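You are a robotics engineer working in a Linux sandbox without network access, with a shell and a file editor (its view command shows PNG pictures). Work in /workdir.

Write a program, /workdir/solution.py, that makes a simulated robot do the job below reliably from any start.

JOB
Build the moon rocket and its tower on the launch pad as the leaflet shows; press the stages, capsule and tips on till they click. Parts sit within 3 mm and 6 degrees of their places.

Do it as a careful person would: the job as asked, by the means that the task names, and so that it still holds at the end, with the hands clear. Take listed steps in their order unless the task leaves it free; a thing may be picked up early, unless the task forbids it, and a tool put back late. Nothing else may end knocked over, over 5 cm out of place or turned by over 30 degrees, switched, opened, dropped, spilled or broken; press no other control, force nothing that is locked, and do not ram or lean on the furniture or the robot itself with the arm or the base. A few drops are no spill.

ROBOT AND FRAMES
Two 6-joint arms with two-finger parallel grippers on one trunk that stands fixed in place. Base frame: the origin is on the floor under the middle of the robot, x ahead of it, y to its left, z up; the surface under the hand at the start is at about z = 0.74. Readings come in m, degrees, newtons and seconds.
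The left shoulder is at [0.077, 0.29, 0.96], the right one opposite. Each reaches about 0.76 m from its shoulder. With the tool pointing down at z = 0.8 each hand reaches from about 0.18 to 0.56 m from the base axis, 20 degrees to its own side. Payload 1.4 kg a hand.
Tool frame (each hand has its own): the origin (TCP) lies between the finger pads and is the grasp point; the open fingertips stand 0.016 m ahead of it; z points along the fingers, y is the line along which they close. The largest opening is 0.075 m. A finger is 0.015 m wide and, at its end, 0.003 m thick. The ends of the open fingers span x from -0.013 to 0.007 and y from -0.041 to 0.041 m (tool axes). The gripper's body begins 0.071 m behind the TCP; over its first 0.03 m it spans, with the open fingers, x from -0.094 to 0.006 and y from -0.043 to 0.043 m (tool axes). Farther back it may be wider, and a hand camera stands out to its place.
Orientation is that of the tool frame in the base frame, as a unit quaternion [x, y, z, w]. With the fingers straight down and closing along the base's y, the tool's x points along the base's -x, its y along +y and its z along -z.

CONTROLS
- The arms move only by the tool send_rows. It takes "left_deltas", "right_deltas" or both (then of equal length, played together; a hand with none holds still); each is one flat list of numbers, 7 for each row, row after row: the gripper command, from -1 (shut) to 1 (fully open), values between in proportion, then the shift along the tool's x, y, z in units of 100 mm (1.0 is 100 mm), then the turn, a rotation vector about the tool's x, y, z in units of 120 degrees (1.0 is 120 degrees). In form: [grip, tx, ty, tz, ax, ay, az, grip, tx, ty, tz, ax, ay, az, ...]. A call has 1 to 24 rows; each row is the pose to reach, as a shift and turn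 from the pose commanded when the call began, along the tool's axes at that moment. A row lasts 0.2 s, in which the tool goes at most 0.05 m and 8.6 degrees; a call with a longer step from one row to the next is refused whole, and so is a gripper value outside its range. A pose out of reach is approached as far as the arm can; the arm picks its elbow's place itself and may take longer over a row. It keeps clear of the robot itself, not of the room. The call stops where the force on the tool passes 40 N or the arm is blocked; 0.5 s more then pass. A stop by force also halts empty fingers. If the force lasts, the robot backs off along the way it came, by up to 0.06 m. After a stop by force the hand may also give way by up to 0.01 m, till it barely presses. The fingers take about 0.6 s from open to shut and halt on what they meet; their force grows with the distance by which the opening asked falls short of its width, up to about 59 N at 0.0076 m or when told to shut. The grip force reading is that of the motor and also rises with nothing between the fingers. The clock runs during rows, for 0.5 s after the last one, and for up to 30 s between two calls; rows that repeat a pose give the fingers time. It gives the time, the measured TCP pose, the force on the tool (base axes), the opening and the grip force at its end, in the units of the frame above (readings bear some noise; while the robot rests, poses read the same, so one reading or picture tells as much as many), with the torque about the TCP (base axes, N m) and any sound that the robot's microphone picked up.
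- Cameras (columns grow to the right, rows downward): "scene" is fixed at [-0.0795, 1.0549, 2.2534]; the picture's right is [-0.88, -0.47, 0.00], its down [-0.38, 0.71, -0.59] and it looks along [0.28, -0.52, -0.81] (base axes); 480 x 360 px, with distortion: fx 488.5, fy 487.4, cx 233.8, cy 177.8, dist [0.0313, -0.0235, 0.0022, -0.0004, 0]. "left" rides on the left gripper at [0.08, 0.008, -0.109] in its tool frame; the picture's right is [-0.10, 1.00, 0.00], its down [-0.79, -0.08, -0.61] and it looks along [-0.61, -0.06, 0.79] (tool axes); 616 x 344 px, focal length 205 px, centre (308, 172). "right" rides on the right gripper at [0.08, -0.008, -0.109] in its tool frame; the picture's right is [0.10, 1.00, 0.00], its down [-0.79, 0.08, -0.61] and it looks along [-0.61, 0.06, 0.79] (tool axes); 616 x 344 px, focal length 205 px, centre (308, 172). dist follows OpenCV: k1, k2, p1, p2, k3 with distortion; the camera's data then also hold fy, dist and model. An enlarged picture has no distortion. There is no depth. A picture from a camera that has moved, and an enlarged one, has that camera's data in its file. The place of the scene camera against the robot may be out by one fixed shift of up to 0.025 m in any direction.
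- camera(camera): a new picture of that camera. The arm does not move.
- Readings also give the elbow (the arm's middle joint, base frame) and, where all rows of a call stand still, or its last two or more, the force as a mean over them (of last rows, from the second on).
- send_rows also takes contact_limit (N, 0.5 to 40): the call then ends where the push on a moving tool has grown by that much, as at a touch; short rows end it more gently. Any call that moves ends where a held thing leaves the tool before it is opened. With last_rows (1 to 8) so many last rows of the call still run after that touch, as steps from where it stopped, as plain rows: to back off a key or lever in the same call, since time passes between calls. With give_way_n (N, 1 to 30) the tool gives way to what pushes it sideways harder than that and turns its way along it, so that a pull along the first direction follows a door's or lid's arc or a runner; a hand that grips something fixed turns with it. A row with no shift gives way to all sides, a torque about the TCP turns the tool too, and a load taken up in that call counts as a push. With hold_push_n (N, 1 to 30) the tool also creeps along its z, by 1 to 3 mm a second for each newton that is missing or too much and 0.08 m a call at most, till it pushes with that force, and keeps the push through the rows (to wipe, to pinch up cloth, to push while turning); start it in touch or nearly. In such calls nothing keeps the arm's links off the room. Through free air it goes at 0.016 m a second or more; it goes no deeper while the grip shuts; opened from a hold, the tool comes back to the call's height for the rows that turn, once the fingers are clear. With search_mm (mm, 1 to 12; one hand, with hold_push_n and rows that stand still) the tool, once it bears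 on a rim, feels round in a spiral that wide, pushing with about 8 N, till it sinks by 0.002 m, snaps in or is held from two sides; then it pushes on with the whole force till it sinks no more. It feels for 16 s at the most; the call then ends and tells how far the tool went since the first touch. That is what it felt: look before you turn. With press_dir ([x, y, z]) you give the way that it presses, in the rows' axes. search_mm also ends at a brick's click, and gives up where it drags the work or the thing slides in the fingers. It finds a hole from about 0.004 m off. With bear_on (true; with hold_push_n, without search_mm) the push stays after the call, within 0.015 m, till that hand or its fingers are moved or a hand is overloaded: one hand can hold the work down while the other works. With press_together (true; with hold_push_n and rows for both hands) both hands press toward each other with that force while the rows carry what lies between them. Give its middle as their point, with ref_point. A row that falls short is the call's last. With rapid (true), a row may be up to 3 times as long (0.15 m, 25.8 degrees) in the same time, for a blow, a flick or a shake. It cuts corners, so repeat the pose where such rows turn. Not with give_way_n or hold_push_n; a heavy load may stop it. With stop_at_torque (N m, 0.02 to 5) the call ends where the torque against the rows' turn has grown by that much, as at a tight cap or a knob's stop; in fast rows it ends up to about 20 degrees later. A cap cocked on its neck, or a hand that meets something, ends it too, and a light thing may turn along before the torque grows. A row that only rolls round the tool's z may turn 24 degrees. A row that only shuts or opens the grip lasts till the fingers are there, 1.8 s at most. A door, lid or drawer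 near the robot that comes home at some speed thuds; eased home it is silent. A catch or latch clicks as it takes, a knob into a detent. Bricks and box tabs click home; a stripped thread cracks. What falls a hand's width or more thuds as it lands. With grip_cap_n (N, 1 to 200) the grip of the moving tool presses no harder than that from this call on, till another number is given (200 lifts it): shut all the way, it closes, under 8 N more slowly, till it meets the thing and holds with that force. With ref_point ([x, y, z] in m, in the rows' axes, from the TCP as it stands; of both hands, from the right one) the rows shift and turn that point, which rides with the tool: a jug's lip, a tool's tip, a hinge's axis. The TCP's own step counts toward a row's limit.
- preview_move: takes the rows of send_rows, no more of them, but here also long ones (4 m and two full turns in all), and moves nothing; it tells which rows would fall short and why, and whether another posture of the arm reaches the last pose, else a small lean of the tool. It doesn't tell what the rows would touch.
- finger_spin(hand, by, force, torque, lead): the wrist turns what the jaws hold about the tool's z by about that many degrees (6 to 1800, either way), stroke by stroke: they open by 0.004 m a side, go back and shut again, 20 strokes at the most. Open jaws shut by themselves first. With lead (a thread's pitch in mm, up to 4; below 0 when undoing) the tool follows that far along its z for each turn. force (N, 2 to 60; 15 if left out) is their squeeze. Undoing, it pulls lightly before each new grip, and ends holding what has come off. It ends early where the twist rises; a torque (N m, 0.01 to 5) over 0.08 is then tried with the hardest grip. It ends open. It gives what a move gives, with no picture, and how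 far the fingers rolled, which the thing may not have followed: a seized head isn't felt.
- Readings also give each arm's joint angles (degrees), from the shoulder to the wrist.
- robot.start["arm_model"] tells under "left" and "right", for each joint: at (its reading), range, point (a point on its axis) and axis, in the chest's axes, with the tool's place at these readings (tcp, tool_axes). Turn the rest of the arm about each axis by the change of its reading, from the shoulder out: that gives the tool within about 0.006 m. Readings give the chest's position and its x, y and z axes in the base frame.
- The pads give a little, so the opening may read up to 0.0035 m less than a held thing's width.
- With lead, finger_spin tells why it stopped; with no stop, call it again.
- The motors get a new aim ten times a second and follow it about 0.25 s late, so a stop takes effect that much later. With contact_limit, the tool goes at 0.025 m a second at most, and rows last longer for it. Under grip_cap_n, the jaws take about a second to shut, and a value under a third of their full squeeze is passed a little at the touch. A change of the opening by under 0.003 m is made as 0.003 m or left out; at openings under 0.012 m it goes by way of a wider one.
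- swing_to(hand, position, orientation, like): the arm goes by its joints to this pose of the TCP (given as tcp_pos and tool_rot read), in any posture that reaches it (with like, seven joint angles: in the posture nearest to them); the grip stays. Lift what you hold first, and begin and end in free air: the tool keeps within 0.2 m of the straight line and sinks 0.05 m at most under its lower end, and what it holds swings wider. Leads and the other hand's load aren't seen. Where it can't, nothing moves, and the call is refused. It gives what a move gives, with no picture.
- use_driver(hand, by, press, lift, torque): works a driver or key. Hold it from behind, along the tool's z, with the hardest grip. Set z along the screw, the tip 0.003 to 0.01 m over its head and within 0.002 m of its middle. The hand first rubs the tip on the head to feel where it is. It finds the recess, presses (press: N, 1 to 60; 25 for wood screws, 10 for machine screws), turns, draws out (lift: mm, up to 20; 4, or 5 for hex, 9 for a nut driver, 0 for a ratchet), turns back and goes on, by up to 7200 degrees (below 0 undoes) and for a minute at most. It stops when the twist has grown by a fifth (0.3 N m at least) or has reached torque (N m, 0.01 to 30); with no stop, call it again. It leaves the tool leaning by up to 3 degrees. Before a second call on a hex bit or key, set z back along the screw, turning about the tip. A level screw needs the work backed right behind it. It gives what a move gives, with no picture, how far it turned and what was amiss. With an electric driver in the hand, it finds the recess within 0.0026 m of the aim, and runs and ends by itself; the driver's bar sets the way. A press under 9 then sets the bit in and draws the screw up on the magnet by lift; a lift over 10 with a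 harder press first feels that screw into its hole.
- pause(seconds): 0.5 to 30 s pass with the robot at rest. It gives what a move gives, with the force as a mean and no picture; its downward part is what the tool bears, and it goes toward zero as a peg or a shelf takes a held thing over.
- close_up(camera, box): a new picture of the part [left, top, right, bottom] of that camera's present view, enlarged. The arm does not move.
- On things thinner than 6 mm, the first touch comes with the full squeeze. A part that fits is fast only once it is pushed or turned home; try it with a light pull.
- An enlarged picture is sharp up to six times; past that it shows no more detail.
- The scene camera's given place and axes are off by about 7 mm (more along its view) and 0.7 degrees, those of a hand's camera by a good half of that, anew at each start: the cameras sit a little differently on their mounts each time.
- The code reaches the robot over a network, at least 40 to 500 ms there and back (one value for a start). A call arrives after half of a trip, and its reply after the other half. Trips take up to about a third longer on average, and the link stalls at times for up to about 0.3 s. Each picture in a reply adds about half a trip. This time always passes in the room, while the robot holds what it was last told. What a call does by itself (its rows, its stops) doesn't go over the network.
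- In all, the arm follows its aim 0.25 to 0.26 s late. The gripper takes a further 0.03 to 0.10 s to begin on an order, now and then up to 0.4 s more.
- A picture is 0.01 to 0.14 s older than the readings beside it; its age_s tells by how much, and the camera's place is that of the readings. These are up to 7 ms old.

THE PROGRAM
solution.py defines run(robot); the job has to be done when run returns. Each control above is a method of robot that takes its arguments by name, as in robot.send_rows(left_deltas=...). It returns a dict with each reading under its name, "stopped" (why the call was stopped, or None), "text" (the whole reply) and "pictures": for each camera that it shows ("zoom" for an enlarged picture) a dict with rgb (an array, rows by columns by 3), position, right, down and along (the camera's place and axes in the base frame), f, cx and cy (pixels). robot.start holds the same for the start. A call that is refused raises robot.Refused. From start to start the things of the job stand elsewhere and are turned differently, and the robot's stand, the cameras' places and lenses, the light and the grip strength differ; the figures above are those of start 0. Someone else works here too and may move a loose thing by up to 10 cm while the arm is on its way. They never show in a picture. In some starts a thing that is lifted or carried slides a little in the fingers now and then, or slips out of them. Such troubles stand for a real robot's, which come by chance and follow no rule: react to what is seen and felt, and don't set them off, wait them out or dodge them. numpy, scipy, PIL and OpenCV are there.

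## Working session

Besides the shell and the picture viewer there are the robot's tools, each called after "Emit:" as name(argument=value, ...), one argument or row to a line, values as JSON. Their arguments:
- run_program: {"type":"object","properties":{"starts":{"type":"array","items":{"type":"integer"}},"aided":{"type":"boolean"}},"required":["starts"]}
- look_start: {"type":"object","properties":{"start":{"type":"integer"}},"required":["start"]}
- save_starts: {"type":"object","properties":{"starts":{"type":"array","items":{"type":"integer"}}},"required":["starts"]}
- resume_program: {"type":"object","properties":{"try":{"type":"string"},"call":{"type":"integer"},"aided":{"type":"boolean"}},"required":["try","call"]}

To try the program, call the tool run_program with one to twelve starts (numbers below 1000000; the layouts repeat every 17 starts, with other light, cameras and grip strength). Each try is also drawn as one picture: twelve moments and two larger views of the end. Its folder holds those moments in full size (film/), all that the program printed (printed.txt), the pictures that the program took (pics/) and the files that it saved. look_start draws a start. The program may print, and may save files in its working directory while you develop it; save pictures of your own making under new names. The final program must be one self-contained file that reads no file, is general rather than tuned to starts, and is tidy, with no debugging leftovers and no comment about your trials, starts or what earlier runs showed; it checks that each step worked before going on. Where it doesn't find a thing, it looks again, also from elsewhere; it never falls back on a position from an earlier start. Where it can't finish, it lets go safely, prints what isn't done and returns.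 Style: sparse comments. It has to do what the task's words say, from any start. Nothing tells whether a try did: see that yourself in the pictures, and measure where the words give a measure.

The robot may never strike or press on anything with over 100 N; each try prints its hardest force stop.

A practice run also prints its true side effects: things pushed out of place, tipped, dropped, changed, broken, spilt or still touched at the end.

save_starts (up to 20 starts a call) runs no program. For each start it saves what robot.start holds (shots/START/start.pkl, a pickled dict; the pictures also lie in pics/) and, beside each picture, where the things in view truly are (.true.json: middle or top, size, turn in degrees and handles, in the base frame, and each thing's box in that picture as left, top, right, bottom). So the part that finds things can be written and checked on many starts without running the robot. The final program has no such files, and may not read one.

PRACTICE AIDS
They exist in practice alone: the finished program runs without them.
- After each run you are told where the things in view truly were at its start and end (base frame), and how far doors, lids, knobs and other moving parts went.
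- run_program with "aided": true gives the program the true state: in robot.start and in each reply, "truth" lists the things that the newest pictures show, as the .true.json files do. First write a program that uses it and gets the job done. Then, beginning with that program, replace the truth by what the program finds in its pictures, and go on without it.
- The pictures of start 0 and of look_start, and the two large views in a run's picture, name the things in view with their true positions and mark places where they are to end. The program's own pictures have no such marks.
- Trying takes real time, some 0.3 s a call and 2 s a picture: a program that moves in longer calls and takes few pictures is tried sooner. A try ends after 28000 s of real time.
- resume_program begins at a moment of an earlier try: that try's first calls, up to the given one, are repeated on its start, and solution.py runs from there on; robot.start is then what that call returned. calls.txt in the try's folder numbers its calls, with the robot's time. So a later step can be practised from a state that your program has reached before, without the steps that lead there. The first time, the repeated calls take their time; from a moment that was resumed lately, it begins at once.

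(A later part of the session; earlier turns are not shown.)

View /workdir/pics/a.png

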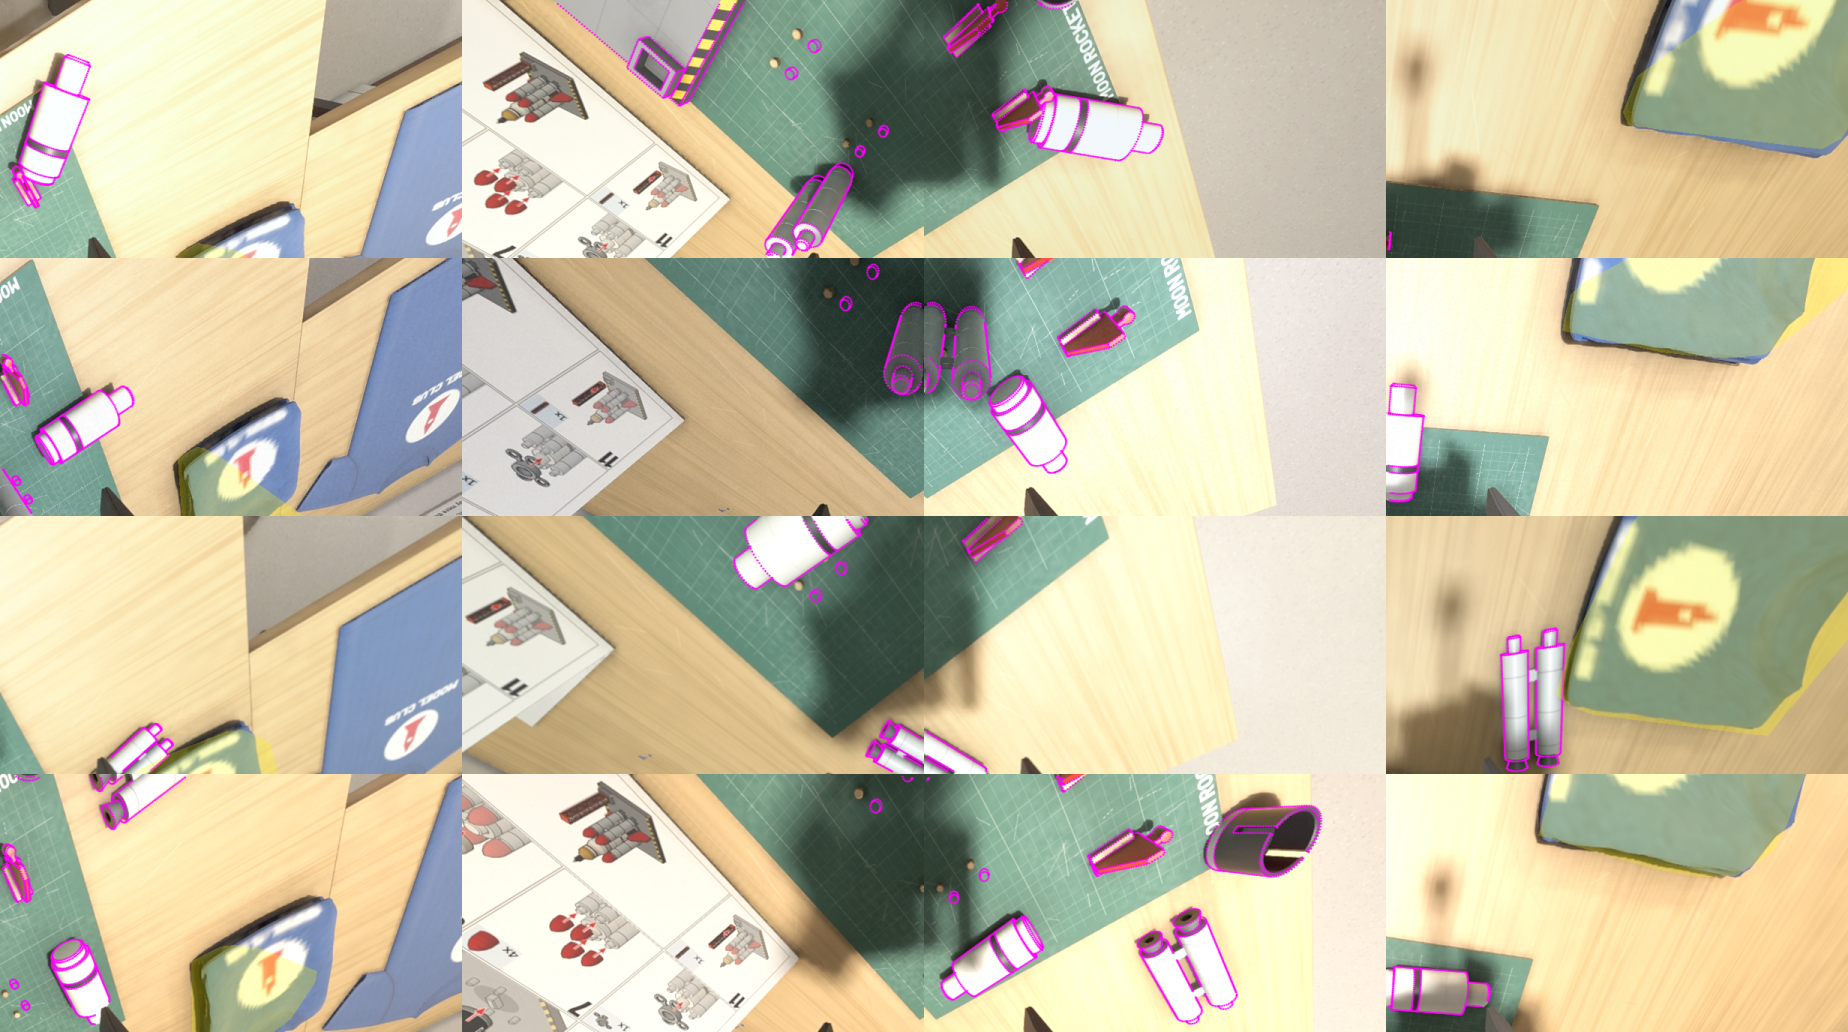

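```bash
cd /workdir/dev; wc -l *.py; cat kin.py
```

```text
  116 arm.py
   73 dims.py
  221 find.py
   52 fitdims.py
   27 geo.py
  211 kin.py
  107 parts.py
  101 rob.py
  108 room.py
  216 shapes.py
   26 t1.py
   23 t2.py
   10 t3.py
   19 t4.py
   20 t5.py
   34 tools.py
  155 vis.py
 1519 total
import numpy as np
from scipy.spatial.transform import Rotation as Rot

rad, deg = np.radians, np.degrees
norm = np.linalg.norm
EX, EY, EZ = np.eye(3)
MM = 0.001


def unit(v):
    v = np.asarray(v, float)
    return v / np.maximum(norm(v, axis=-1, keepdims=True), 1e-12)


def rotv(v):
    return Rot.from_rotvec(np.asarray(v, float)).as_matrix()


def logr(R):
    return Rot.from_matrix(R).as_rotvec()


def turn(axis, angle):
    """Rotation (4x4) about the coordinate axis 0, 1 or 2; the angle may be an array."""
    angle = np.asarray(angle, float)
    T = np.zeros(angle.shape + (4, 4))
    i, j = (axis + 1) % 3, (axis + 2) % 3
    T[..., axis, axis] = T[..., 3, 3] = 1
    T[..., i, i] = T[..., j, j] = np.cos(angle)
    T[..., j, i] = np.sin(angle)
    T[..., i, j] = -np.sin(angle)
    return T


def pose(R=None, p=(0, 0, 0)):
    R, p = np.eye(3) if R is None else np.asarray(R), np.asarray(p, float)
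    T = np.zeros(np.broadcast_shapes(R.shape[:-2], p.shape[:-1]) + (4, 4))
    T[..., :3, :3], T[..., :3, 3], T[..., 3, 3] = R, p, 1
    return T


def shift(x=0.0, y=0.0, z=0.0):
    return pose(None, np.stack(np.broadcast_arrays(x, y, z), -1))


def inv(T):
    Rt = np.swapaxes(T[..., :3, :3], -1, -2)
    return pose(Rt, -(Rt @ T[..., :3, 3:])[..., 0])


def apply(T, P):
    return np.asarray(P) @ np.swapaxes(T[..., :3, :3], -1, -2) + (T[..., None, :3, 3] if T.ndim > 2 else T[:3, 3])


def twist(v):
    return pose(rotv(v[3:]), v[:3])


def gap(A, B):
    """Shift and rotation vector, in world axes, that take the pose A to B."""
    return np.r_[B[:3, 3] - A[:3, 3], logr(B[:3, :3] @ A[:3, :3].T)]


def moved(T, v):
    return pose(rotv(v[3:]) @ T[:3, :3], T[:3, 3] + v[:3])


def frame_z(z, x_hint, p):
    z = unit(z)
    y = unit(np.cross(z, x_hint))
    return pose(np.stack([np.cross(y, z), y, z + 0 * y], -1), p)


def wrap(a, period=2 * np.pi):
    return (a + period / 2) % period - period / 2


UPPER, FORE, FORE_OFF, WRIST, TOOL, TOOL_OFF = 0.264, 0.245, 0.06, 0.0737, 0.1666, 0.044
BASE = {'left': np.array([0.06, 0.3, 0.96]), 'right': np.array([0.06, -0.3, 0.96])}
SIDE = {'left': 1, 'right': -1}
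Q_MIN, Q_MAX = rad([-148, -88, 16, -88, -88, -118]), rad([148, 118, 175, 88, 88, 118])
AXES = (2, 1, 1, 1, 0, 2)
LINKS = [shift(0.02), shift(z=UPPER), shift(-FORE_OFF, 0, FORE), shift(z=WRIST), shift(z=TOOL), shift(TOOL_OFF)]


def frames(hand, q):
    """Frames of the six joints (yaw, shoulder, elbow, pitch, side, roll) and of the TCP."""
    T, out = pose(None, BASE[hand]), []
    for j in range(6):
        T = T @ turn(AXES[j], q[..., j])
        out.append(T)
        T = T @ LINKS[j]
    return out + [T]


def fk(hand, q):
    return frames(hand, q)[-1]


def jacobian(hand, q, point=None):
    F = frames(hand, q)
    point = F[6][:3, 3] if point is None else point
    axes = np.array([F[j][:3, AXES[j]] for j in range(6)])
    return np.vstack([np.cross(axes, point - np.array([f[:3, 3] for f in F[:6]])).T, axes.T])


def ik(hand, T):
    """Joint angles, elbow up; NaN where the pose is out of reach."""
    z = T[..., :3, 2]
    w = T[..., :3, 3] - TOOL_OFF * T[..., :3, 0] - TOOL * z - BASE[hand]
    yaw = np.arctan2(w[..., 1], w[..., 0])
    ahead = z[..., 0] * np.cos(yaw) + z[..., 1] * np.sin(yaw)
    side = np.arcsin(np.clip(z[..., 0] * np.sin(yaw) - z[..., 1] * np.cos(yaw), -1, 1))
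    pitch = wrap(np.arctan2(ahead, z[..., 2]) - 2.2) + 2.2
    r = np.hypot(w[..., 0], w[..., 1]) - 0.02 - WRIST * np.sin(pitch)
    h = w[..., 2] - WRIST * np.cos(pitch)
    fore = np.hypot(FORE, FORE_OFF)
    c = (r * r + h * h - UPPER ** 2 - fore ** 2) / (2 * UPPER * fore)
    bend = np.where(np.abs(c) <= 1, np.arccos(np.clip(c, -1, 1)), np.nan)
    shoulder = np.arctan2(r, h) - np.arctan2(fore * np.sin(bend), UPPER + fore * c)
    elbow = bend + np.arctan2(FORE_OFF, FORE)
    M = inv(turn(2, yaw) @ turn(1, pitch) @ turn(0, side)) @ T
    return np.stack([yaw, shoulder, elbow, pitch - shoulder - elbow, side, np.arctan2(M[..., 1, 0], M[..., 0, 0])], -1)


def joint_room(q):
    return np.nan_to_num(np.minimum(q - Q_MIN, Q_MAX - q), nan=-1).min(-1)


def read_joints(reply, hand):
    """Joint angles from the joint readings and the finer TCP reading together."""
    s, a = SIDE[hand], reply[hand + '_joint angles']
    q = rad([-s * a[0], a[1], a[3], a[4], s * (90 - a[5]), -s * a[6]])
    T = pose(Rot.from_quat(reply[hand + '_tool_rot']).as_matrix(), reply[hand + '_tcp_pos'])
    weight = np.repeat([10.0, 0.5], 3)
    A = np.vstack([jacobian(hand, q) * weight[:, None], np.eye(6)])
    return q + np.linalg.lstsq(A, np.r_[gap(fk(hand, q), T) * weight, np.zeros(6)], rcond=None)[0]


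LINK_MASS = np.array([0, 1.47, 0.98, 0.47, 0.4, 0.8])
PLAY = rad([0.19, 0.04, 0.04, 0.08, 0.06, 0.03])
MOUNT = {'left': twist([0.0796, 0.0087, -0.1102, -0.4963, -0.5476, 1.602]),
         'right': twist([0.0802, -0.0074, -0.1096, -0.5335, -0.4836, 1.4146])}


def weight_torque(hand, q):
    F = frames(hand, q)
    P = np.stack([f[..., :3, 3] for f in F[:6]], -2)
    axes = np.stack([f[..., :3, k] for f, k in zip(F, AXES)], -2)
    centres = (P + np.roll(P, -1, -2)) / 2
    centres[..., 4, :] = P[..., 4, :] + 0.02 * F[5][..., :3, 2]
    centres[..., 5, :] = P[..., 4, :] + 0.07 * F[5][..., :3, 2] + 0.01 * F[5][..., :3, 0]
    beyond = np.triu(np.ones((6, 6))) * LINK_MASS
    lever = beyond @ centres - beyond.sum(1)[:, None] * P
    return 9.81 * (lever[..., 0] * axes[..., 1] - lever[..., 1] * axes[..., 0])


class Calibration:
    """Where an arm's camera truly is, given the readings; fitted to camera poses seen on the mat's grid.

    The unknowns: shift and turn of the arm's base, joint offsets, camera mount, sag under weight, play."""
    MEAN = np.r_[0, 0, -0.003, 0, rad(-0.8), 0, np.zeros(12), rad([0, 0.045, 0.05, 0.33, 0.75, 0.5]), -0.85 * PLAY]
    SPREAD = np.r_[0.02, 0.006, 0.004, rad([0.3, 0.6, 2.5]), rad([0.01, 0.5, 0.5, 2.2, 1.8, 1.8]), [0.004] * 3,
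                   rad([0.5, 0.7, 0.7]), rad([0.001, 0.01, 0.03, 0.08, 0.15, 0.4]), rad([0.05, 0.02, 0.02, 0.02, 0.03, 0.02])]
    NOISE = np.r_[0.0004, 0.0005, 0.0004, rad([0.07, 0.07, 0.09])]

    def __init__(self, hand):
        self.hand, self.seen = hand, []
        self.mean, self.p, self.cov = self.MEAN.copy(), self.MEAN.copy(), np.diag(self.SPREAD ** 2)

    def base(self):
        return shift(*BASE[self.hand]) @ twist(self.p[:6]) @ shift(*-BASE[self.hand])

    def mount(self):
        return MOUNT[self.hand] @ twist(self.p[12:18])

    def bend(self, q, play=0):
        return self.p[6:12] + self.p[18:24] * weight_torque(self.hand, q) + self.p[24:30] * play

    def camera(self, q, play=0):
        return self.base() @ fk(self.hand, q + self.bend(q, play)) @ self.mount()

    def slopes(self, q, play, C):
        J = jacobian(self.hand, q, C[:3, 3])
        base = np.eye(6)
        base[:3, 3:] = np.cross(np.eye(3), C[:3, 3] - BASE[self.hand]).T
        return np.hstack([base, J, np.kron(np.eye(2), C[:3, :3]), J * weight_torque(self.hand, q), J * play])

    def doubt(self, q):
        """How far, in m, what the camera sees at 0.2 m may be misplaced; the shift of the whole grid aside."""
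        J = self.slopes(q, 0, self.camera(q))
        return norm(np.sqrt(np.diag(J @ self.cov @ J.T)) * np.repeat([1, 0.2], 3))

    def fit(self):
        for with_y in (0, 0, 1, 1) if len(self.seen) < 8 else (1, 1):
            H = np.diag(self.SPREAD ** -2.0)
            g = H @ (self.mean - self.p)
            rows = []
            for q, play, seen, x_period in self.seen:
                C = self.camera(q, play)
                rows.append((gap(C, seen), self.slopes(q, play, C), x_period))
            centre = np.angle(sum(np.exp(2j * np.pi * e[1] / 0.01) for e, _, _ in rows)) / (2 * np.pi) * 0.01
            for e, J, x_period in rows:
                e[0], e[1] = wrap(e[0], x_period), wrap(e[1] - centre, 0.01) + centre
                w = self.NOISE ** -2.0 * np.r_[1, with_y, 1, 1, 1, 1]
                if len(rows) > 7:
                    w = w / np.sqrt(1 + (e / self.NOISE / 4) ** 2)
                H += (J.T * w) @ J
                g += J.T @ (w * e)
            self.cov = np.linalg.inv(H)
            self.p = self.p + self.cov @ g
```

```bash
cd /workdir/dev; cat vis.py shapes.py parts.py
```

```text
import copy
import cv2
from kin import *

MAT_Z, TABLE_Z = 0.748, 0.74


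class View:
    """A picture with its pinhole, the camera's pose T and the bodies near the lens that hide things."""

    def __init__(self, picture, T):
        self.rgb, self.T = np.ascontiguousarray(picture['rgb']), T
        self.f, self.c = float(picture['f']), np.array([picture['cx'], picture['cy']], float) - 0.5
        self.h, self.w = self.rgb.shape[:2]
        self.near, self.cache = [], {}

    def blurred(self, step):
        level = int(round(np.log2(step) * 1.5))
        if level not in self.cache:
            self.cache[level] = cv2.GaussianBlur(self.rgb.astype(np.float32), (0, 0), 0.7 * 2 ** (level / 1.5))
        return self.cache[level]

    def posed(self, T):
        """The same picture, with the camera's pose given anew."""
        view = copy.copy(self)
        view.T, view.near = T, [(shape, T @ inv(self.T) @ Tn, slack) for shape, Tn, slack in self.near]
        return view

    def pix(self, Pc):
        return Pc[..., :2] / np.maximum(Pc[..., 2:], 1e-3) * self.f + self.c

    def project(self, P):
        return self.pix((np.asarray(P) - self.T[:3, 3]) @ self.T[:3, :3])

    def sample(self, image, P):
        """What an image of this view's size holds where the points fall; 0 outside."""
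        Pc = (np.asarray(P) - self.T[:3, 3]) @ self.T[:3, :3]
        u, v = np.moveaxis(np.rint(self.pix(Pc)).astype(int), -1, 0)
        inside = (u >= 0) & (u < self.w) & (v >= 0) & (v < self.h) & (Pc[..., 2] > 0)
        return image[v * inside, u * inside] * inside

    def paint(self, image, shape, T, value, rim=3):
        """Fills the shape's silhouette."""
        for _, points in shape.solids:
            P = apply(inv(self.T) @ T, points)
            front, back = P[P[:, 2] > 0.005], P[P[:, 2] <= 0.005]
            if len(front):
                cut = front[:, None] + (back - front[:, None]) * ((0.005 - front[:, None, 2:]) / (back[:, 2:] - front[:, None, 2:]))
                hull = cv2.convexHull(self.pix(np.vstack([front, cut.reshape(-1, 3)])).clip(-3e4, 3e4).round().astype(np.int32))
                cv2.fillConvexPoly(image, hull, value)
                if rim:
                    cv2.polylines(image, [hull], True, value, 2 * rim)
        return image

    def rays(self, uv):
        uv = np.asarray(uv, float)
        return np.concatenate([(uv - self.c) / self.f, np.ones(uv.shape[:-1] + (1,))], -1)

    def on_plane(self, uv, z):
        d = self.rays(uv) @ self.T[:3, :3].T
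        return self.T[:3, 3] + d * ((z - self.T[2, 3]) / np.minimum(d[..., 2:], -1e-3))


def green_mask(rgb):
    f = cv2.GaussianBlur(rgb, (0, 0), 1.5).astype(np.float32) + 4
    r, g, b = f[..., 0], f[..., 1], f[..., 2]
    return (g > 1.1 * r) & (g > 0.98 * b) & (g > 25)


def chroma(rgb):
    """Logarithms of red and of blue over green."""
    f = np.log(cv2.GaussianBlur(rgb.astype(np.float32), (0, 0), 1.2) + 4)
    return f[..., ::2] - f[..., 1:2]


def ridge_points(view):
    """Rays through the thin bright lines on the mat, the planes that hold those lines, and their strength."""
    g = cv2.GaussianBlur(np.log(view.rgb.astype(np.float32) @ np.float32([0.45, 0.35, 0.2]) + 30), (0, 0), 1.1)
    gy, gx = np.gradient(g)
    gxx, gyy, gxy = (cv2.Sobel(g, cv2.CV_32F, *order, ksize=3) / 4 for order in ((2, 0), (0, 2), (1, 1)))
    half = np.hypot((gxx - gyy) / 2, gxy)
    low = (gxx + gyy) / 2 - half
    angle = 0.5 * np.arctan2(-2 * gxy, gyy - gxx)
    nx, ny = np.cos(angle), np.sin(angle)
    t = -(gx * nx + gy * ny) / np.minimum(low, -1e-6)
    mask = cv2.erode(green_mask(view.rgb).astype(np.uint8), np.ones((5, 5), np.uint8), borderValue=0) > 0
    ok = mask & (low < -0.003) & (np.abs(t) < 0.55) & (np.abs(low + 2 * half) < -0.6 * low)
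    v, u = np.nonzero(ok)
    ray = view.rays(np.c_[u + (t * nx)[ok], v + (t * ny)[ok]])
    return ray, unit(np.cross(ray, np.c_[-ny[ok], nx[ok], 0 * u])), -low[ok], np.full(len(u), view.f)


def grid_pose(views, T0):
    """The camera's pose from the mat's grid: a line at every cm, a heavy one at every 5 cm of x. Also x's period."""
    ray, normal, power, f = (np.concatenate(x) for x in zip(*map(ridge_points, views)))
    steep = -unit(ray @ T0[:3, :3].T)[:, 2]
    keep = np.nonzero((steep > 0.2) & (0.01 * f * steep ** 2 * norm(ray, axis=1) > 4 * (T0[2, 3] - MAT_Z)))[0]
    if len(keep) < 600:
        return None
    luck = np.minimum(power[keep], np.percentile(power[keep], 60)) * np.random.default_rng(0).random(len(keep))
    keep = keep[np.argsort(-luck)[:9000]]
    ray, normal, power, f = ray[keep], normal[keep], power[keep], f[keep]
    weight = np.minimum(power / np.median(power), 3)
    for trust in (0.03, 0.003, 0.0003):
        R = T0[:3, :3]
        for scale in (0.15, 0.12, 0.1, 0.08, 0.06, 0.05, 0.04, 0.04):
            n = normal @ R.T
            axis = (np.abs(n[:, 0]) < np.abs(n[:, 1])).astype(int)
            along = np.eye(3)[1 - axis]
            e, J = (n * along).sum(1), np.cross(n, along)
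            w = weight / (1 + (e / scale) ** 2) ** 2
            w /= w.sum()
            R = rotv(np.linalg.solve((J.T * w) @ J + trust * np.eye(3), trust * logr(T0[:3, :3] @ R.T) - J.T @ (w * e))) @ R
        ok = np.abs(e) < 0.15
        if min((axis[ok] == 0).sum(), (axis[ok] == 1).sum()) > 150:
            found = lay_grid(pose(R, T0[:3, 3]), ray[ok], axis[ok], weight[ok], f[ok], power[ok])
            if found and norm(gap(T0, found[0])[3:]) < rad(10):
                return found
    return None


def lay_grid(T0, ray, axis, weight, f, power):
    R, p, each = T0[:3, :3], T0[:3, 3], np.arange(len(ray))
    d = ray @ R.T
    flat, height = d[:, :2] / np.maximum(-d[:, 2:], 0.05), p[2] - MAT_Z
    sample = flat[::max(1, len(flat) // 150)]
    near = np.exp(-((flat - sample[:, None]) ** 2).sum(2) * (height / 0.06) ** 2) * weight / (1 + (flat ** 2).sum(1))
    centre = sample[np.argmax(np.minimum(near @ (axis == 0), near @ (axis == 1)))]
    far = norm(flat - centre, axis=1) * height
    close = far < 0.11
    heights = np.maximum(height + np.arange(-0.035, 0.035, 0.001), 0.02)
    wave = np.exp(2j * np.pi * heights[:, None] * (flat - centre)[each, axis][close] / 0.01 - (far[close] / 0.055) ** 2) * weight[close]
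    sums = np.stack([wave[:, axis[close] == k].sum(1) for k in (0, 1)], 1)
    best = np.argmax(np.abs(sums).sum(1))
    p = np.r_[p[:2] + wrap(-np.angle(sums[best]) / (2 * np.pi) * 0.01 - p[:2] - centre * heights[best], 0.01), MAT_Z + heights[best]]
    for reach in (0.05, 0.05, 0.06, 0.08, 0.1, 0.13, 0.17, 0.22, 0.3, 1, 1, 1):
        d = ray @ R.T
        d[:, 2] = np.minimum(d[:, 2], -0.05)
        s = (MAT_Z - p[2]) / d[:, 2]
        x = (p + d * s[:, None])[each, axis]
        e = wrap(x, 0.01)
        g = np.eye(3)[axis] - EZ * (d[each, axis] / d[:, 2])[:, None]
        J = np.c_[g, np.cross(d * s[:, None], g)]
        pixel = norm(g, axis=1) * np.maximum(s, 0.01) / f
        sigma = np.minimum(0.0015, pixel * 0.7 + (0.0006 if reach < 1 else 0.00005))
        w = weight * (far < reach) / (1 + (e / sigma) ** 2) ** 2 / pixel ** 2
        H = (J.T * w) @ J + np.diag([1e2] * 3 + [1e3] * 3)
        step = -np.linalg.solve(H, J.T @ (w * e))
        p, R = p + step[:3], rotv(step[3:]) @ R
    hit = np.abs(e) < np.minimum(0.001, pixel + 0.0001)
    if np.average(hit, weights=weight) < 0.7 or np.diag(np.linalg.inv(H))[3:].max() > rad(0.1) ** 2:
        return None
    mass = np.bincount(np.round(x / 0.01).astype(int) % 5, power * hit * (axis == 0), 5)
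    p[0] -= 0.01 * np.argmax(mass)
    return pose(R, p), 0.05 if mass.max() > 2 * np.sort(mass)[-2] else 0.01
from vis import *
from scipy.spatial import ConvexHull
from scipy.stats import theilslopes


class Shape:
    """A rigid body made of turned and flat-faced pieces, given in millimetres."""

    def __init__(self):
        self.solids, self.cones, self.rows, self.holes = [], [], [], []

    def line(self, a, b, n1, n2=None, step=2.0):
        a, b = np.array(a, float), np.array(b, float)
        k = max(1, int(round(norm(b - a) / step)))
        P = a + (b - a) * (np.arange(k)[:, None] + 0.5) / k
        self.rows.append(np.c_[P * MM, np.tile(np.r_[unit(b - a), unit(n1), unit(n1 if n2 is None else n2)], (k, 1))])
        return self

    def circle(self, r, z, n1, n2=None, at=(0, 0), keep=None, step=2.0):
        """n1 and n2 are the (outward, upward) normals of the faces that meet in the circle."""
        a = np.linspace(0, 2 * np.pi, max(16, int(2 * np.pi * r / step)), endpoint=False) + 0.05
        out = np.c_[np.cos(a), np.sin(a), 0 * a]
        P = out * r + (*at, z)
        rows = np.c_[P * MM, np.cross(EZ, out), unit(out * n1[0] + EZ * n1[1]), unit(out * (n2 or n1)[0] + EZ * (n2 or n1)[1])]
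        self.rows.append(rows if keep is None else rows[keep(P)])
        return self

    def solid(self, points):
        planes = np.unique(np.round(ConvexHull(np.array(points, float) * MM).equations, 6), axis=0)
        self.solids.append((planes, np.array(points, float) * MM))
        return self

    def lathe(self, profile, at=(0, 0), smooth=25, keep=None):
        """The profile runs from the bottom to the top as (radius, height) pairs."""
        p = np.array([(0, profile[0][1]), *profile, (0, profile[-1][1])], float)
        d = unit(np.diff(p, axis=0))
        n = np.c_[d[:, 1], -d[:, 0]]
        ring = np.c_[np.cos(np.arange(12) * np.pi / 6), np.sin(np.arange(12) * np.pi / 6)]
        piece = []
        for i in range(1, len(p) - 1):
            if d[i - 1] @ d[i] < np.cos(rad(smooth)):
                self.circle(p[i, 0], p[i, 1], tuple(n[i - 1]), tuple(n[i]), at, keep)
            if p[i + 1, 1] > p[i, 1]:
                self.cones.append(np.r_[at, p[i], p[i + 1]] * MM)
            piece.append(np.c_[ring * p[i, 0] + at, np.full(12, p[i, 1])])
            if i == len(p) - 2 or d[i - 1, 0] * d[i, 1] - d[i - 1, 1] * d[i, 0] < -1e-6:
                if np.ptp(np.vstack(piece)[:, 2]) > 0:
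                    self.solid(np.vstack(piece))
                piece = piece[-1:]
        return self

    def prism(self, outline, axis, low, high, edges=True):
        """A convex outline, counter-clockwise about the given coordinate axis, drawn out along it."""
        ends = [np.roll(np.c_[np.full(len(outline), c), outline], axis, 1) for c in (low, high)]
        e = np.eye(3)[axis]
        side = unit(np.cross(np.roll(ends[0], -1, 0) - ends[0], e))
        for i in range(len(outline) if edges else 0):
            self.line(ends[0][i], ends[1][i], side[i - 1], side[i])
            for V, n in zip(ends, (-e, e)):
                self.line(V[i], V[(i + 1) % len(V)], side[i], n)
        return self.solid(np.vstack(ends))

    def box(self, x0, x1, y0, y1, z0, z1, edges=True):
        return self.prism([(x0, y0), (x1, y0), (x1, y1), (x0, y1)], 2, z0, z1, edges)

    def hole(self, r, top, at=(0, 0)):
        self.holes.append(np.r_[at, r] * MM)
        return self.circle(r, top, (0, 1), at=at).circle(r, 0, (0, -1), at=at)

    def loop(self, corners, z, n=EZ):
        for a, b in zip(corners, corners[1:] + corners[:1]):
            self.line((*a, z), (*b, z), n)
        return self

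    def done(self):
        self.edges = np.vstack(self.rows) if self.rows else np.zeros((0, 12))
        self.cones = np.array(self.cones).reshape(-1, 6)
        self.planes = np.vstack([s[0] for s in self.solids]).astype(np.float32)
        self.first = np.cumsum([0] + [len(s[0]) for s in self.solids[:-1]])
        self.points = np.vstack([s[1] for s in self.solids])
        self.low, self.high = self.points.min(0), self.points.max(0)
        self.middle = (self.low + self.high) / 2
        self.radius = norm(self.points - self.middle, axis=1).max()
        return self

    def distance(self, P):
        """A lower bound of each point's distance from the body; below 0 inside."""
        d = np.asarray(P, np.float32) @ self.planes[:, :3].T + self.planes[:, 3]
        d = np.maximum.reduceat(d, self.first, axis=-1).min(-1)
        for x, y, r in self.holes:
            d = np.maximum(d, r - np.hypot(P[..., 0] - x, P[..., 1] - y))
        return d

    def hides(self, P, eye, slack=0.0004):
        """Which of the points lie behind the body as seen from the eye; all in the body's frame."""
        out = np.zeros(len(P), bool)
        d = P - eye
        t = np.clip((d @ (self.middle - eye)) / (d * d).sum(1), 0, 1)
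        near = norm(eye + d * t[:, None] - self.middle, axis=1) < self.radius + max(0, -slack)
        if near.any():
            a = P[near].astype(np.float32) @ self.planes[:, :3].T + (self.planes[:, 3] + np.float32(slack))
            b = self.planes[:, :3] @ eye.astype(np.float32) + (self.planes[:, 3] + np.float32(slack))
            with np.errstate(divide='ignore', invalid='ignore'):
                t = a / (a - b)
            enter = np.maximum.reduceat(np.where(a > 0, np.where(b > 0, 2, t), 0), self.first, axis=1)
            leave = np.minimum.reduceat(np.where((b > 0) & (a <= 0), t, 1), self.first, axis=1)
            out[near] = (enter < leave).any(1)
        return out

    def outline(self, eye):
        """Points and directions of the edges and contours that face the eye."""
        E = self.edges
        to_eye = unit(eye - E[:, :3])
        facing = np.maximum((E[:, 6:9] * to_eye).sum(1), (E[:, 9:12] * to_eye).sum(1)) > 0.03
        P, D = [E[facing, :3]], [E[facing, 3:6]]
        for x, y, r0, z0, r1, z1 in self.cones:
            c = (r0 + (r1 - r0) * (eye[2] - z0) / (z1 - z0)) / np.hypot(eye[0] - x, eye[1] - y)
            if abs(c) < 0.98:
                k = max(1, int(np.hypot(z1 - z0, r1 - r0) / 0.0015))
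                for a in np.arctan2(eye[1] - y, eye[0] - x) + np.array([-1, 1]) * np.arccos(c):
                    A, B = (np.array([x + r * np.cos(a), y + r * np.sin(a), z]) for r, z in ((r0, z0), (r1, z1)))
                    P.append(A + (B - A) * (np.arange(k)[:, None] + 0.5) / k)
                    D.append(np.tile(unit(B - A), (k, 1)))
        return np.vstack(P), np.vstack(D)


def visible_outline(shape, T, view, others=(), most=400):
    eye = view.T[:3, 3]
    P, D = shape.outline(apply(inv(T), eye))
    W = apply(T, P)
    uv = view.project(W)
    keep = np.nonzero((uv > 3).all(1) & (uv < (view.w - 4, view.h - 4)).all(1) & ((W - eye) @ view.T[:3, 2] > 0.02))[0]
    keep = keep[np.linspace(0, len(keep) - 1, min(len(keep), 2 * most)).astype(int)]
    keep = keep[~shape.hides(P[keep], apply(inv(T), eye))]
    for other, To, *slack in (*others, *view.near):
        keep = keep[~other.hides(apply(inv(To), W[keep]), apply(inv(To), eye), *slack)]
    keep = keep[np.linspace(0, len(keep) - 1, min(len(keep), most)).astype(int)]
    return P[keep], D[keep]


def edge_profiles(view, uv, n, reach):
    """Edge strength along each normal, within reach pixels either way; also the step between samples."""
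    step = max(1.0, reach / 7)
    image = view.blurred(step)
    k = np.arange(-int(np.ceil(reach / step)) - 2, int(np.ceil(reach / step)) + 3) * step
    at = (uv[:, None] + n[:, None] * k[:, None]).astype(np.float32)
    side = (n[:, None, ::-1] * (1, -1) * 1.3 * step).astype(np.float32)
    v = sum(cv2.remap(image, at + s * side, None, cv2.INTER_LINEAR, borderMode=cv2.BORDER_REPLICATE) for s in (-1, 0, 1)) / 3
    level = cv2.blur(v, (7, 1), borderType=cv2.BORDER_REPLICATE)[:, 1:-1] + 18
    g = (v[:, 2:] - v[:, :-2]) / level
    mean = g.mean(2)
    return np.sqrt(mean ** 2 + 3 * ((g - mean[..., None]) ** 2).sum(2)), k[1:-1], step


def find_edges(view, uv, n, reach):
    """Offsets and strengths of the three best edges on each normal."""
    g, k, step = edge_profiles(view, uv, n, reach)
    a, b, c = g[:, :-2], g[:, 1:-1], g[:, 2:]
    peak = np.where((b >= a) & (b > c), b, 0)
    offset = k[1:-1] + step * 0.5 * (a - c) / np.minimum(a - 2 * b + c, -1e-6)
    best = np.argsort(-peak, axis=1)[:, :3]
    peak, offset = np.take_along_axis(peak, best, 1), np.take_along_axis(offset, best, 1)
    power = peak ** 2 / (peak ** 2 + 0.07 ** 2) * np.sqrt(peak / (peak.max(1, keepdims=True) + 1e-6))
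    return np.where(peak > 0, offset, 0), power


def edge_rows(shape, T, view, P, D):
    W = apply(T, P)
    uv = view.project(W)
    tangent = view.project(W + 1e-4 * D @ T[:3, :3].T) - uv
    n = unit(tangent)[:, ::-1] * (1, -1)
    Pc = apply(inv(view.T), W)
    g = np.c_[n, -(n * Pc[:, :2]).sum(1) / Pc[:, 2]] * (view.f / Pc[:, 2:]) @ view.T[:3, :3].T
    seen = np.clip(norm(tangent, axis=1) / 1e-4 * Pc[:, 2] / view.f, 0, 1)
    return uv, n, np.c_[g, np.cross(W - apply(T, shape.middle), g)], seen


class Fit:
    def __init__(self, T, score, count, cov):
        self.T, self.score, self.count, self.cov = T, score, count, cov


def fit_pose(shape, T, views, spread=(0.01,) * 3 + (0.2,) * 3, reach=0.005, others=(), most=300, axes=None, fine=2.5):
    """Moves the shape till its outline lies on the pictures' edges. spread: how far the first guess may be out."""
    T0, centre = T, shape.middle
    A = np.kron(np.eye(2), np.eye(3) if axes is None else axes)
    prior = A @ np.diag(np.asarray(spread, float) ** -2) @ A.T
    scale = [v.f / norm(apply(T, centre) - v.T[:3, 3]) for v in views]
    steps = max(1, int(np.ceil(np.log(max(reach * max(scale) / fine, 1.01)) / np.log(1.7))))
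    H, hit, count = prior, 0.0, 0.0
    for it in range(steps + 2):
        if it in (0, 2, steps):
            samples = [visible_outline(shape, T, v, others, most if it >= steps else most // 2) for v in views]
        J, offset, power, width, seen = [], [], [], [], []
        for v, (P, D), s in zip(views, samples, scale):
            if len(P) > 5:
                px = max(fine, reach * s / 1.7 ** it) if it < steps else fine
                uv, n, rows, w = edge_rows(shape, T, v, P, D)
                o, p = find_edges(v, uv, n, px)
                J.append(rows), offset.append(o), power.append(p), width.append(np.full(len(P), px)), seen.append(w)
        if not J:
            return Fit(T0, 0.0, 0, np.linalg.inv(prior))
        J, offset, power, width, seen = map(np.concatenate, (J, offset, power, width, seen))
        back = gap(T @ shift(*centre), T0 @ shift(*centre))
        x = np.zeros(6)
        for narrow in (0.6, 0.4, 0.28, 0.22):
            sigma = width * narrow
            like = power * np.exp(-0.5 * ((offset - (J @ x)[:, None]) / sigma[:, None]) ** 2)
            total = like.sum(1)
            w = seen * total / (total + 0.15) / (sigma ** 2 + 0.5) / 6
            H = prior + (J.T * w) @ J
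            x = np.linalg.solve(H, prior @ back + J.T @ (w * (like * offset).sum(1) / (total + 1e-9)))
        T = moved(T @ shift(*centre), x) @ shift(*-centre)
        hit = (power * np.exp(-0.5 * ((offset - (J @ x)[:, None]) / 0.8) ** 2)).max(1) @ seen
        count = seen.sum()
    return Fit(T, hit / max(count, 1), count, np.linalg.inv(H))
from shapes import *
from functools import lru_cache, reduce
from itertools import product

UPWARD, DOWNWARD, OUTWARD = (0, 1), (0, -1), (1, 0)
PINS = [(x, y) for x in (-36, 36) for y in (-17, 17)]
SOCKET = (78, 50)


def square(x, y, half):
    return [(x - half, y - half), (x + half, y - half), (x + half, y + half), (x - half, y + half)]


def peg(radius, foot, top, chamfer):
    return [(radius, foot), (radius, top - chamfer), (radius - chamfer, top)]


def pad_shape():
    s = Shape().box(-99.4, 99.4, -74.7, 74.7, -15.4, 0).box(-11, 11, -5.1, 5.1, 0, 10.5).circle(28.1, 0, UPWARD)
    for at in PINS:
        s.lathe([(4, 0), (4, 11.4)], at)
    for y in (-66, 66):
        s.line((-99, y, 0), (99, y, 0), EZ)
    return s.prism(square(*SOCKET, 15.85), 2, 0, 13.6).loop(square(*SOCKET, 11.4), 13.6)


def tail_shape():
    def whole(P):
        return (np.abs(P[:, 0]) > 2.3) | (P[:, 2] < 18)
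    s = Shape().lathe([(22, 0), (22, 48)], keep=whole).circle(22, 8, OUTWARD).circle(19.9, 48, UPWARD, keep=whole)
    for y in (-1, 1):
        for x in (-2.25, 2.25):
            s.line((x, y * 21.9, 18), (x, y * 21.9, 48), y * EY).line((x, y * 21.9, 48), (x, y * 19, 48), EZ, step=0.6)
        s.line((-2.25, y * 21.9, 18), (2.25, y * 21.9, 18), y * EY, step=1)
    return s


def fin_shape():
    s = Shape().prism([(-13.1, 0), (26, 0), (26, 22.7), (-1.6, 55), (-13.1, 55)], 0, -2, 2)
    s.lathe([(4, 18), (4, 35)], (0, -22), keep=lambda P: P[:, 1] < -18.6).box(-2, 2, -19, -13, 18, 35, False)
    for x in (-1, 1):
        for z, n in ((18, -EZ), (35, EZ)):
            s.line((2 * x, -18.5, z), (2 * x, -13.1, z), x * EX, n, step=1)
    return s


def booster_shape():
    s = Shape()
    for y in (-17, 17):
        s.lathe([(11, 0), (7.5, 12), (12.5, 12), (12.5, 122), *peg(6, 122, 137, 1.5)], (0, y))
    return s.box(-2.5, 2.5, -5, 5, 30, 40, False).box(-2.5, 2.5, -5, 5, 92, 102, False)


def first_shape():
    s = Shape().lathe([(17.2, 0), (18.8, 1.6), (18.8, 10), (22, 10), (22, 84), *peg(12, 84, 110, 2)])
    return s.circle(22, 30.5, OUTWARD).circle(22, 37, OUTWARD)


def yoke_shape():
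    s = Shape().lathe([(22, 0), (22, 14)]).hole(13.8, 14)
    for at in PINS:
        s.lathe([(12.5, 0), (12.5, 4)], at).hole(7.7, 4, at)
    return s


def tip_shape():
    return Shape().lathe([(12.5, 0), (12.5, 13), (10.7, 21.2), (7, 29), (1.2, 35)]).circle(7.2, 0, DOWNWARD)


def second_shape():
    s = Shape().lathe([(22, 0), (22, 14), (17.5, 26), (17.5, 46), *peg(8, 46, 55, 1)])
    return s.circle(17.5, 34, OUTWARD).circle(17.5, 38, OUTWARD).circle(13.2, 0, DOWNWARD)


def capsule_shape():
    return Shape().lathe([(17.5, 0), (17.5, 11), (7.5, 27), *peg(3.5, 27, 34, 1)])


def spike_shape():
    return Shape().lathe([(7.5, 0), (7.5, 16), (4, 21), (1, 31)], smooth=30)


def tower_shape():
    return Shape().box(-11, 11, -11, 11, 0, 170)


FIN_STAND = Shape().box(-8.7, -2.9, -7.8, 26, 0, 10.2).box(2.9, 8.7, -7.8, 26, 0, 10.2).done()
MAT_PEGS = reduce(lambda s, at: s.lathe([(4, 0), (4, 9)], at), product((178, 212), (595, 685)), Shape()).done()
TOWER_STAND = Shape().box(-16, 16, -16, 16, 0, 13.5).done()

FINGER_OUTER = [(5.4, 2.9, 16), (6, 7.7, -12.5), (5.9, 25.5, -55)]
FINGER_INNER = [(5.4, 1.2, 16), (-7.6, 1.2, 20.3), (-24.1, 1.2, 0), (-36.7, 1.5, -20), (-59.2, 4.2, -35)]


@lru_cache(8)
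def gripper_shape(width):
    """The fingers as their own camera sees them, and the body behind them."""
    s = Shape().box(-95, 9, -width / MM / 2 - 30, width / MM / 2 + 30, -110, -60, False)
    for side in (-1, 1):
        outer, inner = ((np.array(line) + (0, width / MM / 2, 0)) * (1, side, 1) for line in (FINGER_OUTER, FINGER_INNER))
        for line in (outer, inner):
            for a, b in zip(line, line[1:]):
                s.line(a, b, EX, step=1.5 if a[2] > -5 else 3)
        face = np.c_[np.full(3, 6), np.full(3, side * width / MM / 2), outer[:, 2]]
        s.solid([*outer[:2], *face[:2], *inner[:3], (-30, side * width / MM / 2, -12)])
        s.solid([*outer[1:], *face[1:], *inner[2:], (-90, side * width / MM / 2, -62), outer[2] - (0, 0, 12)])
    return s.done()
```

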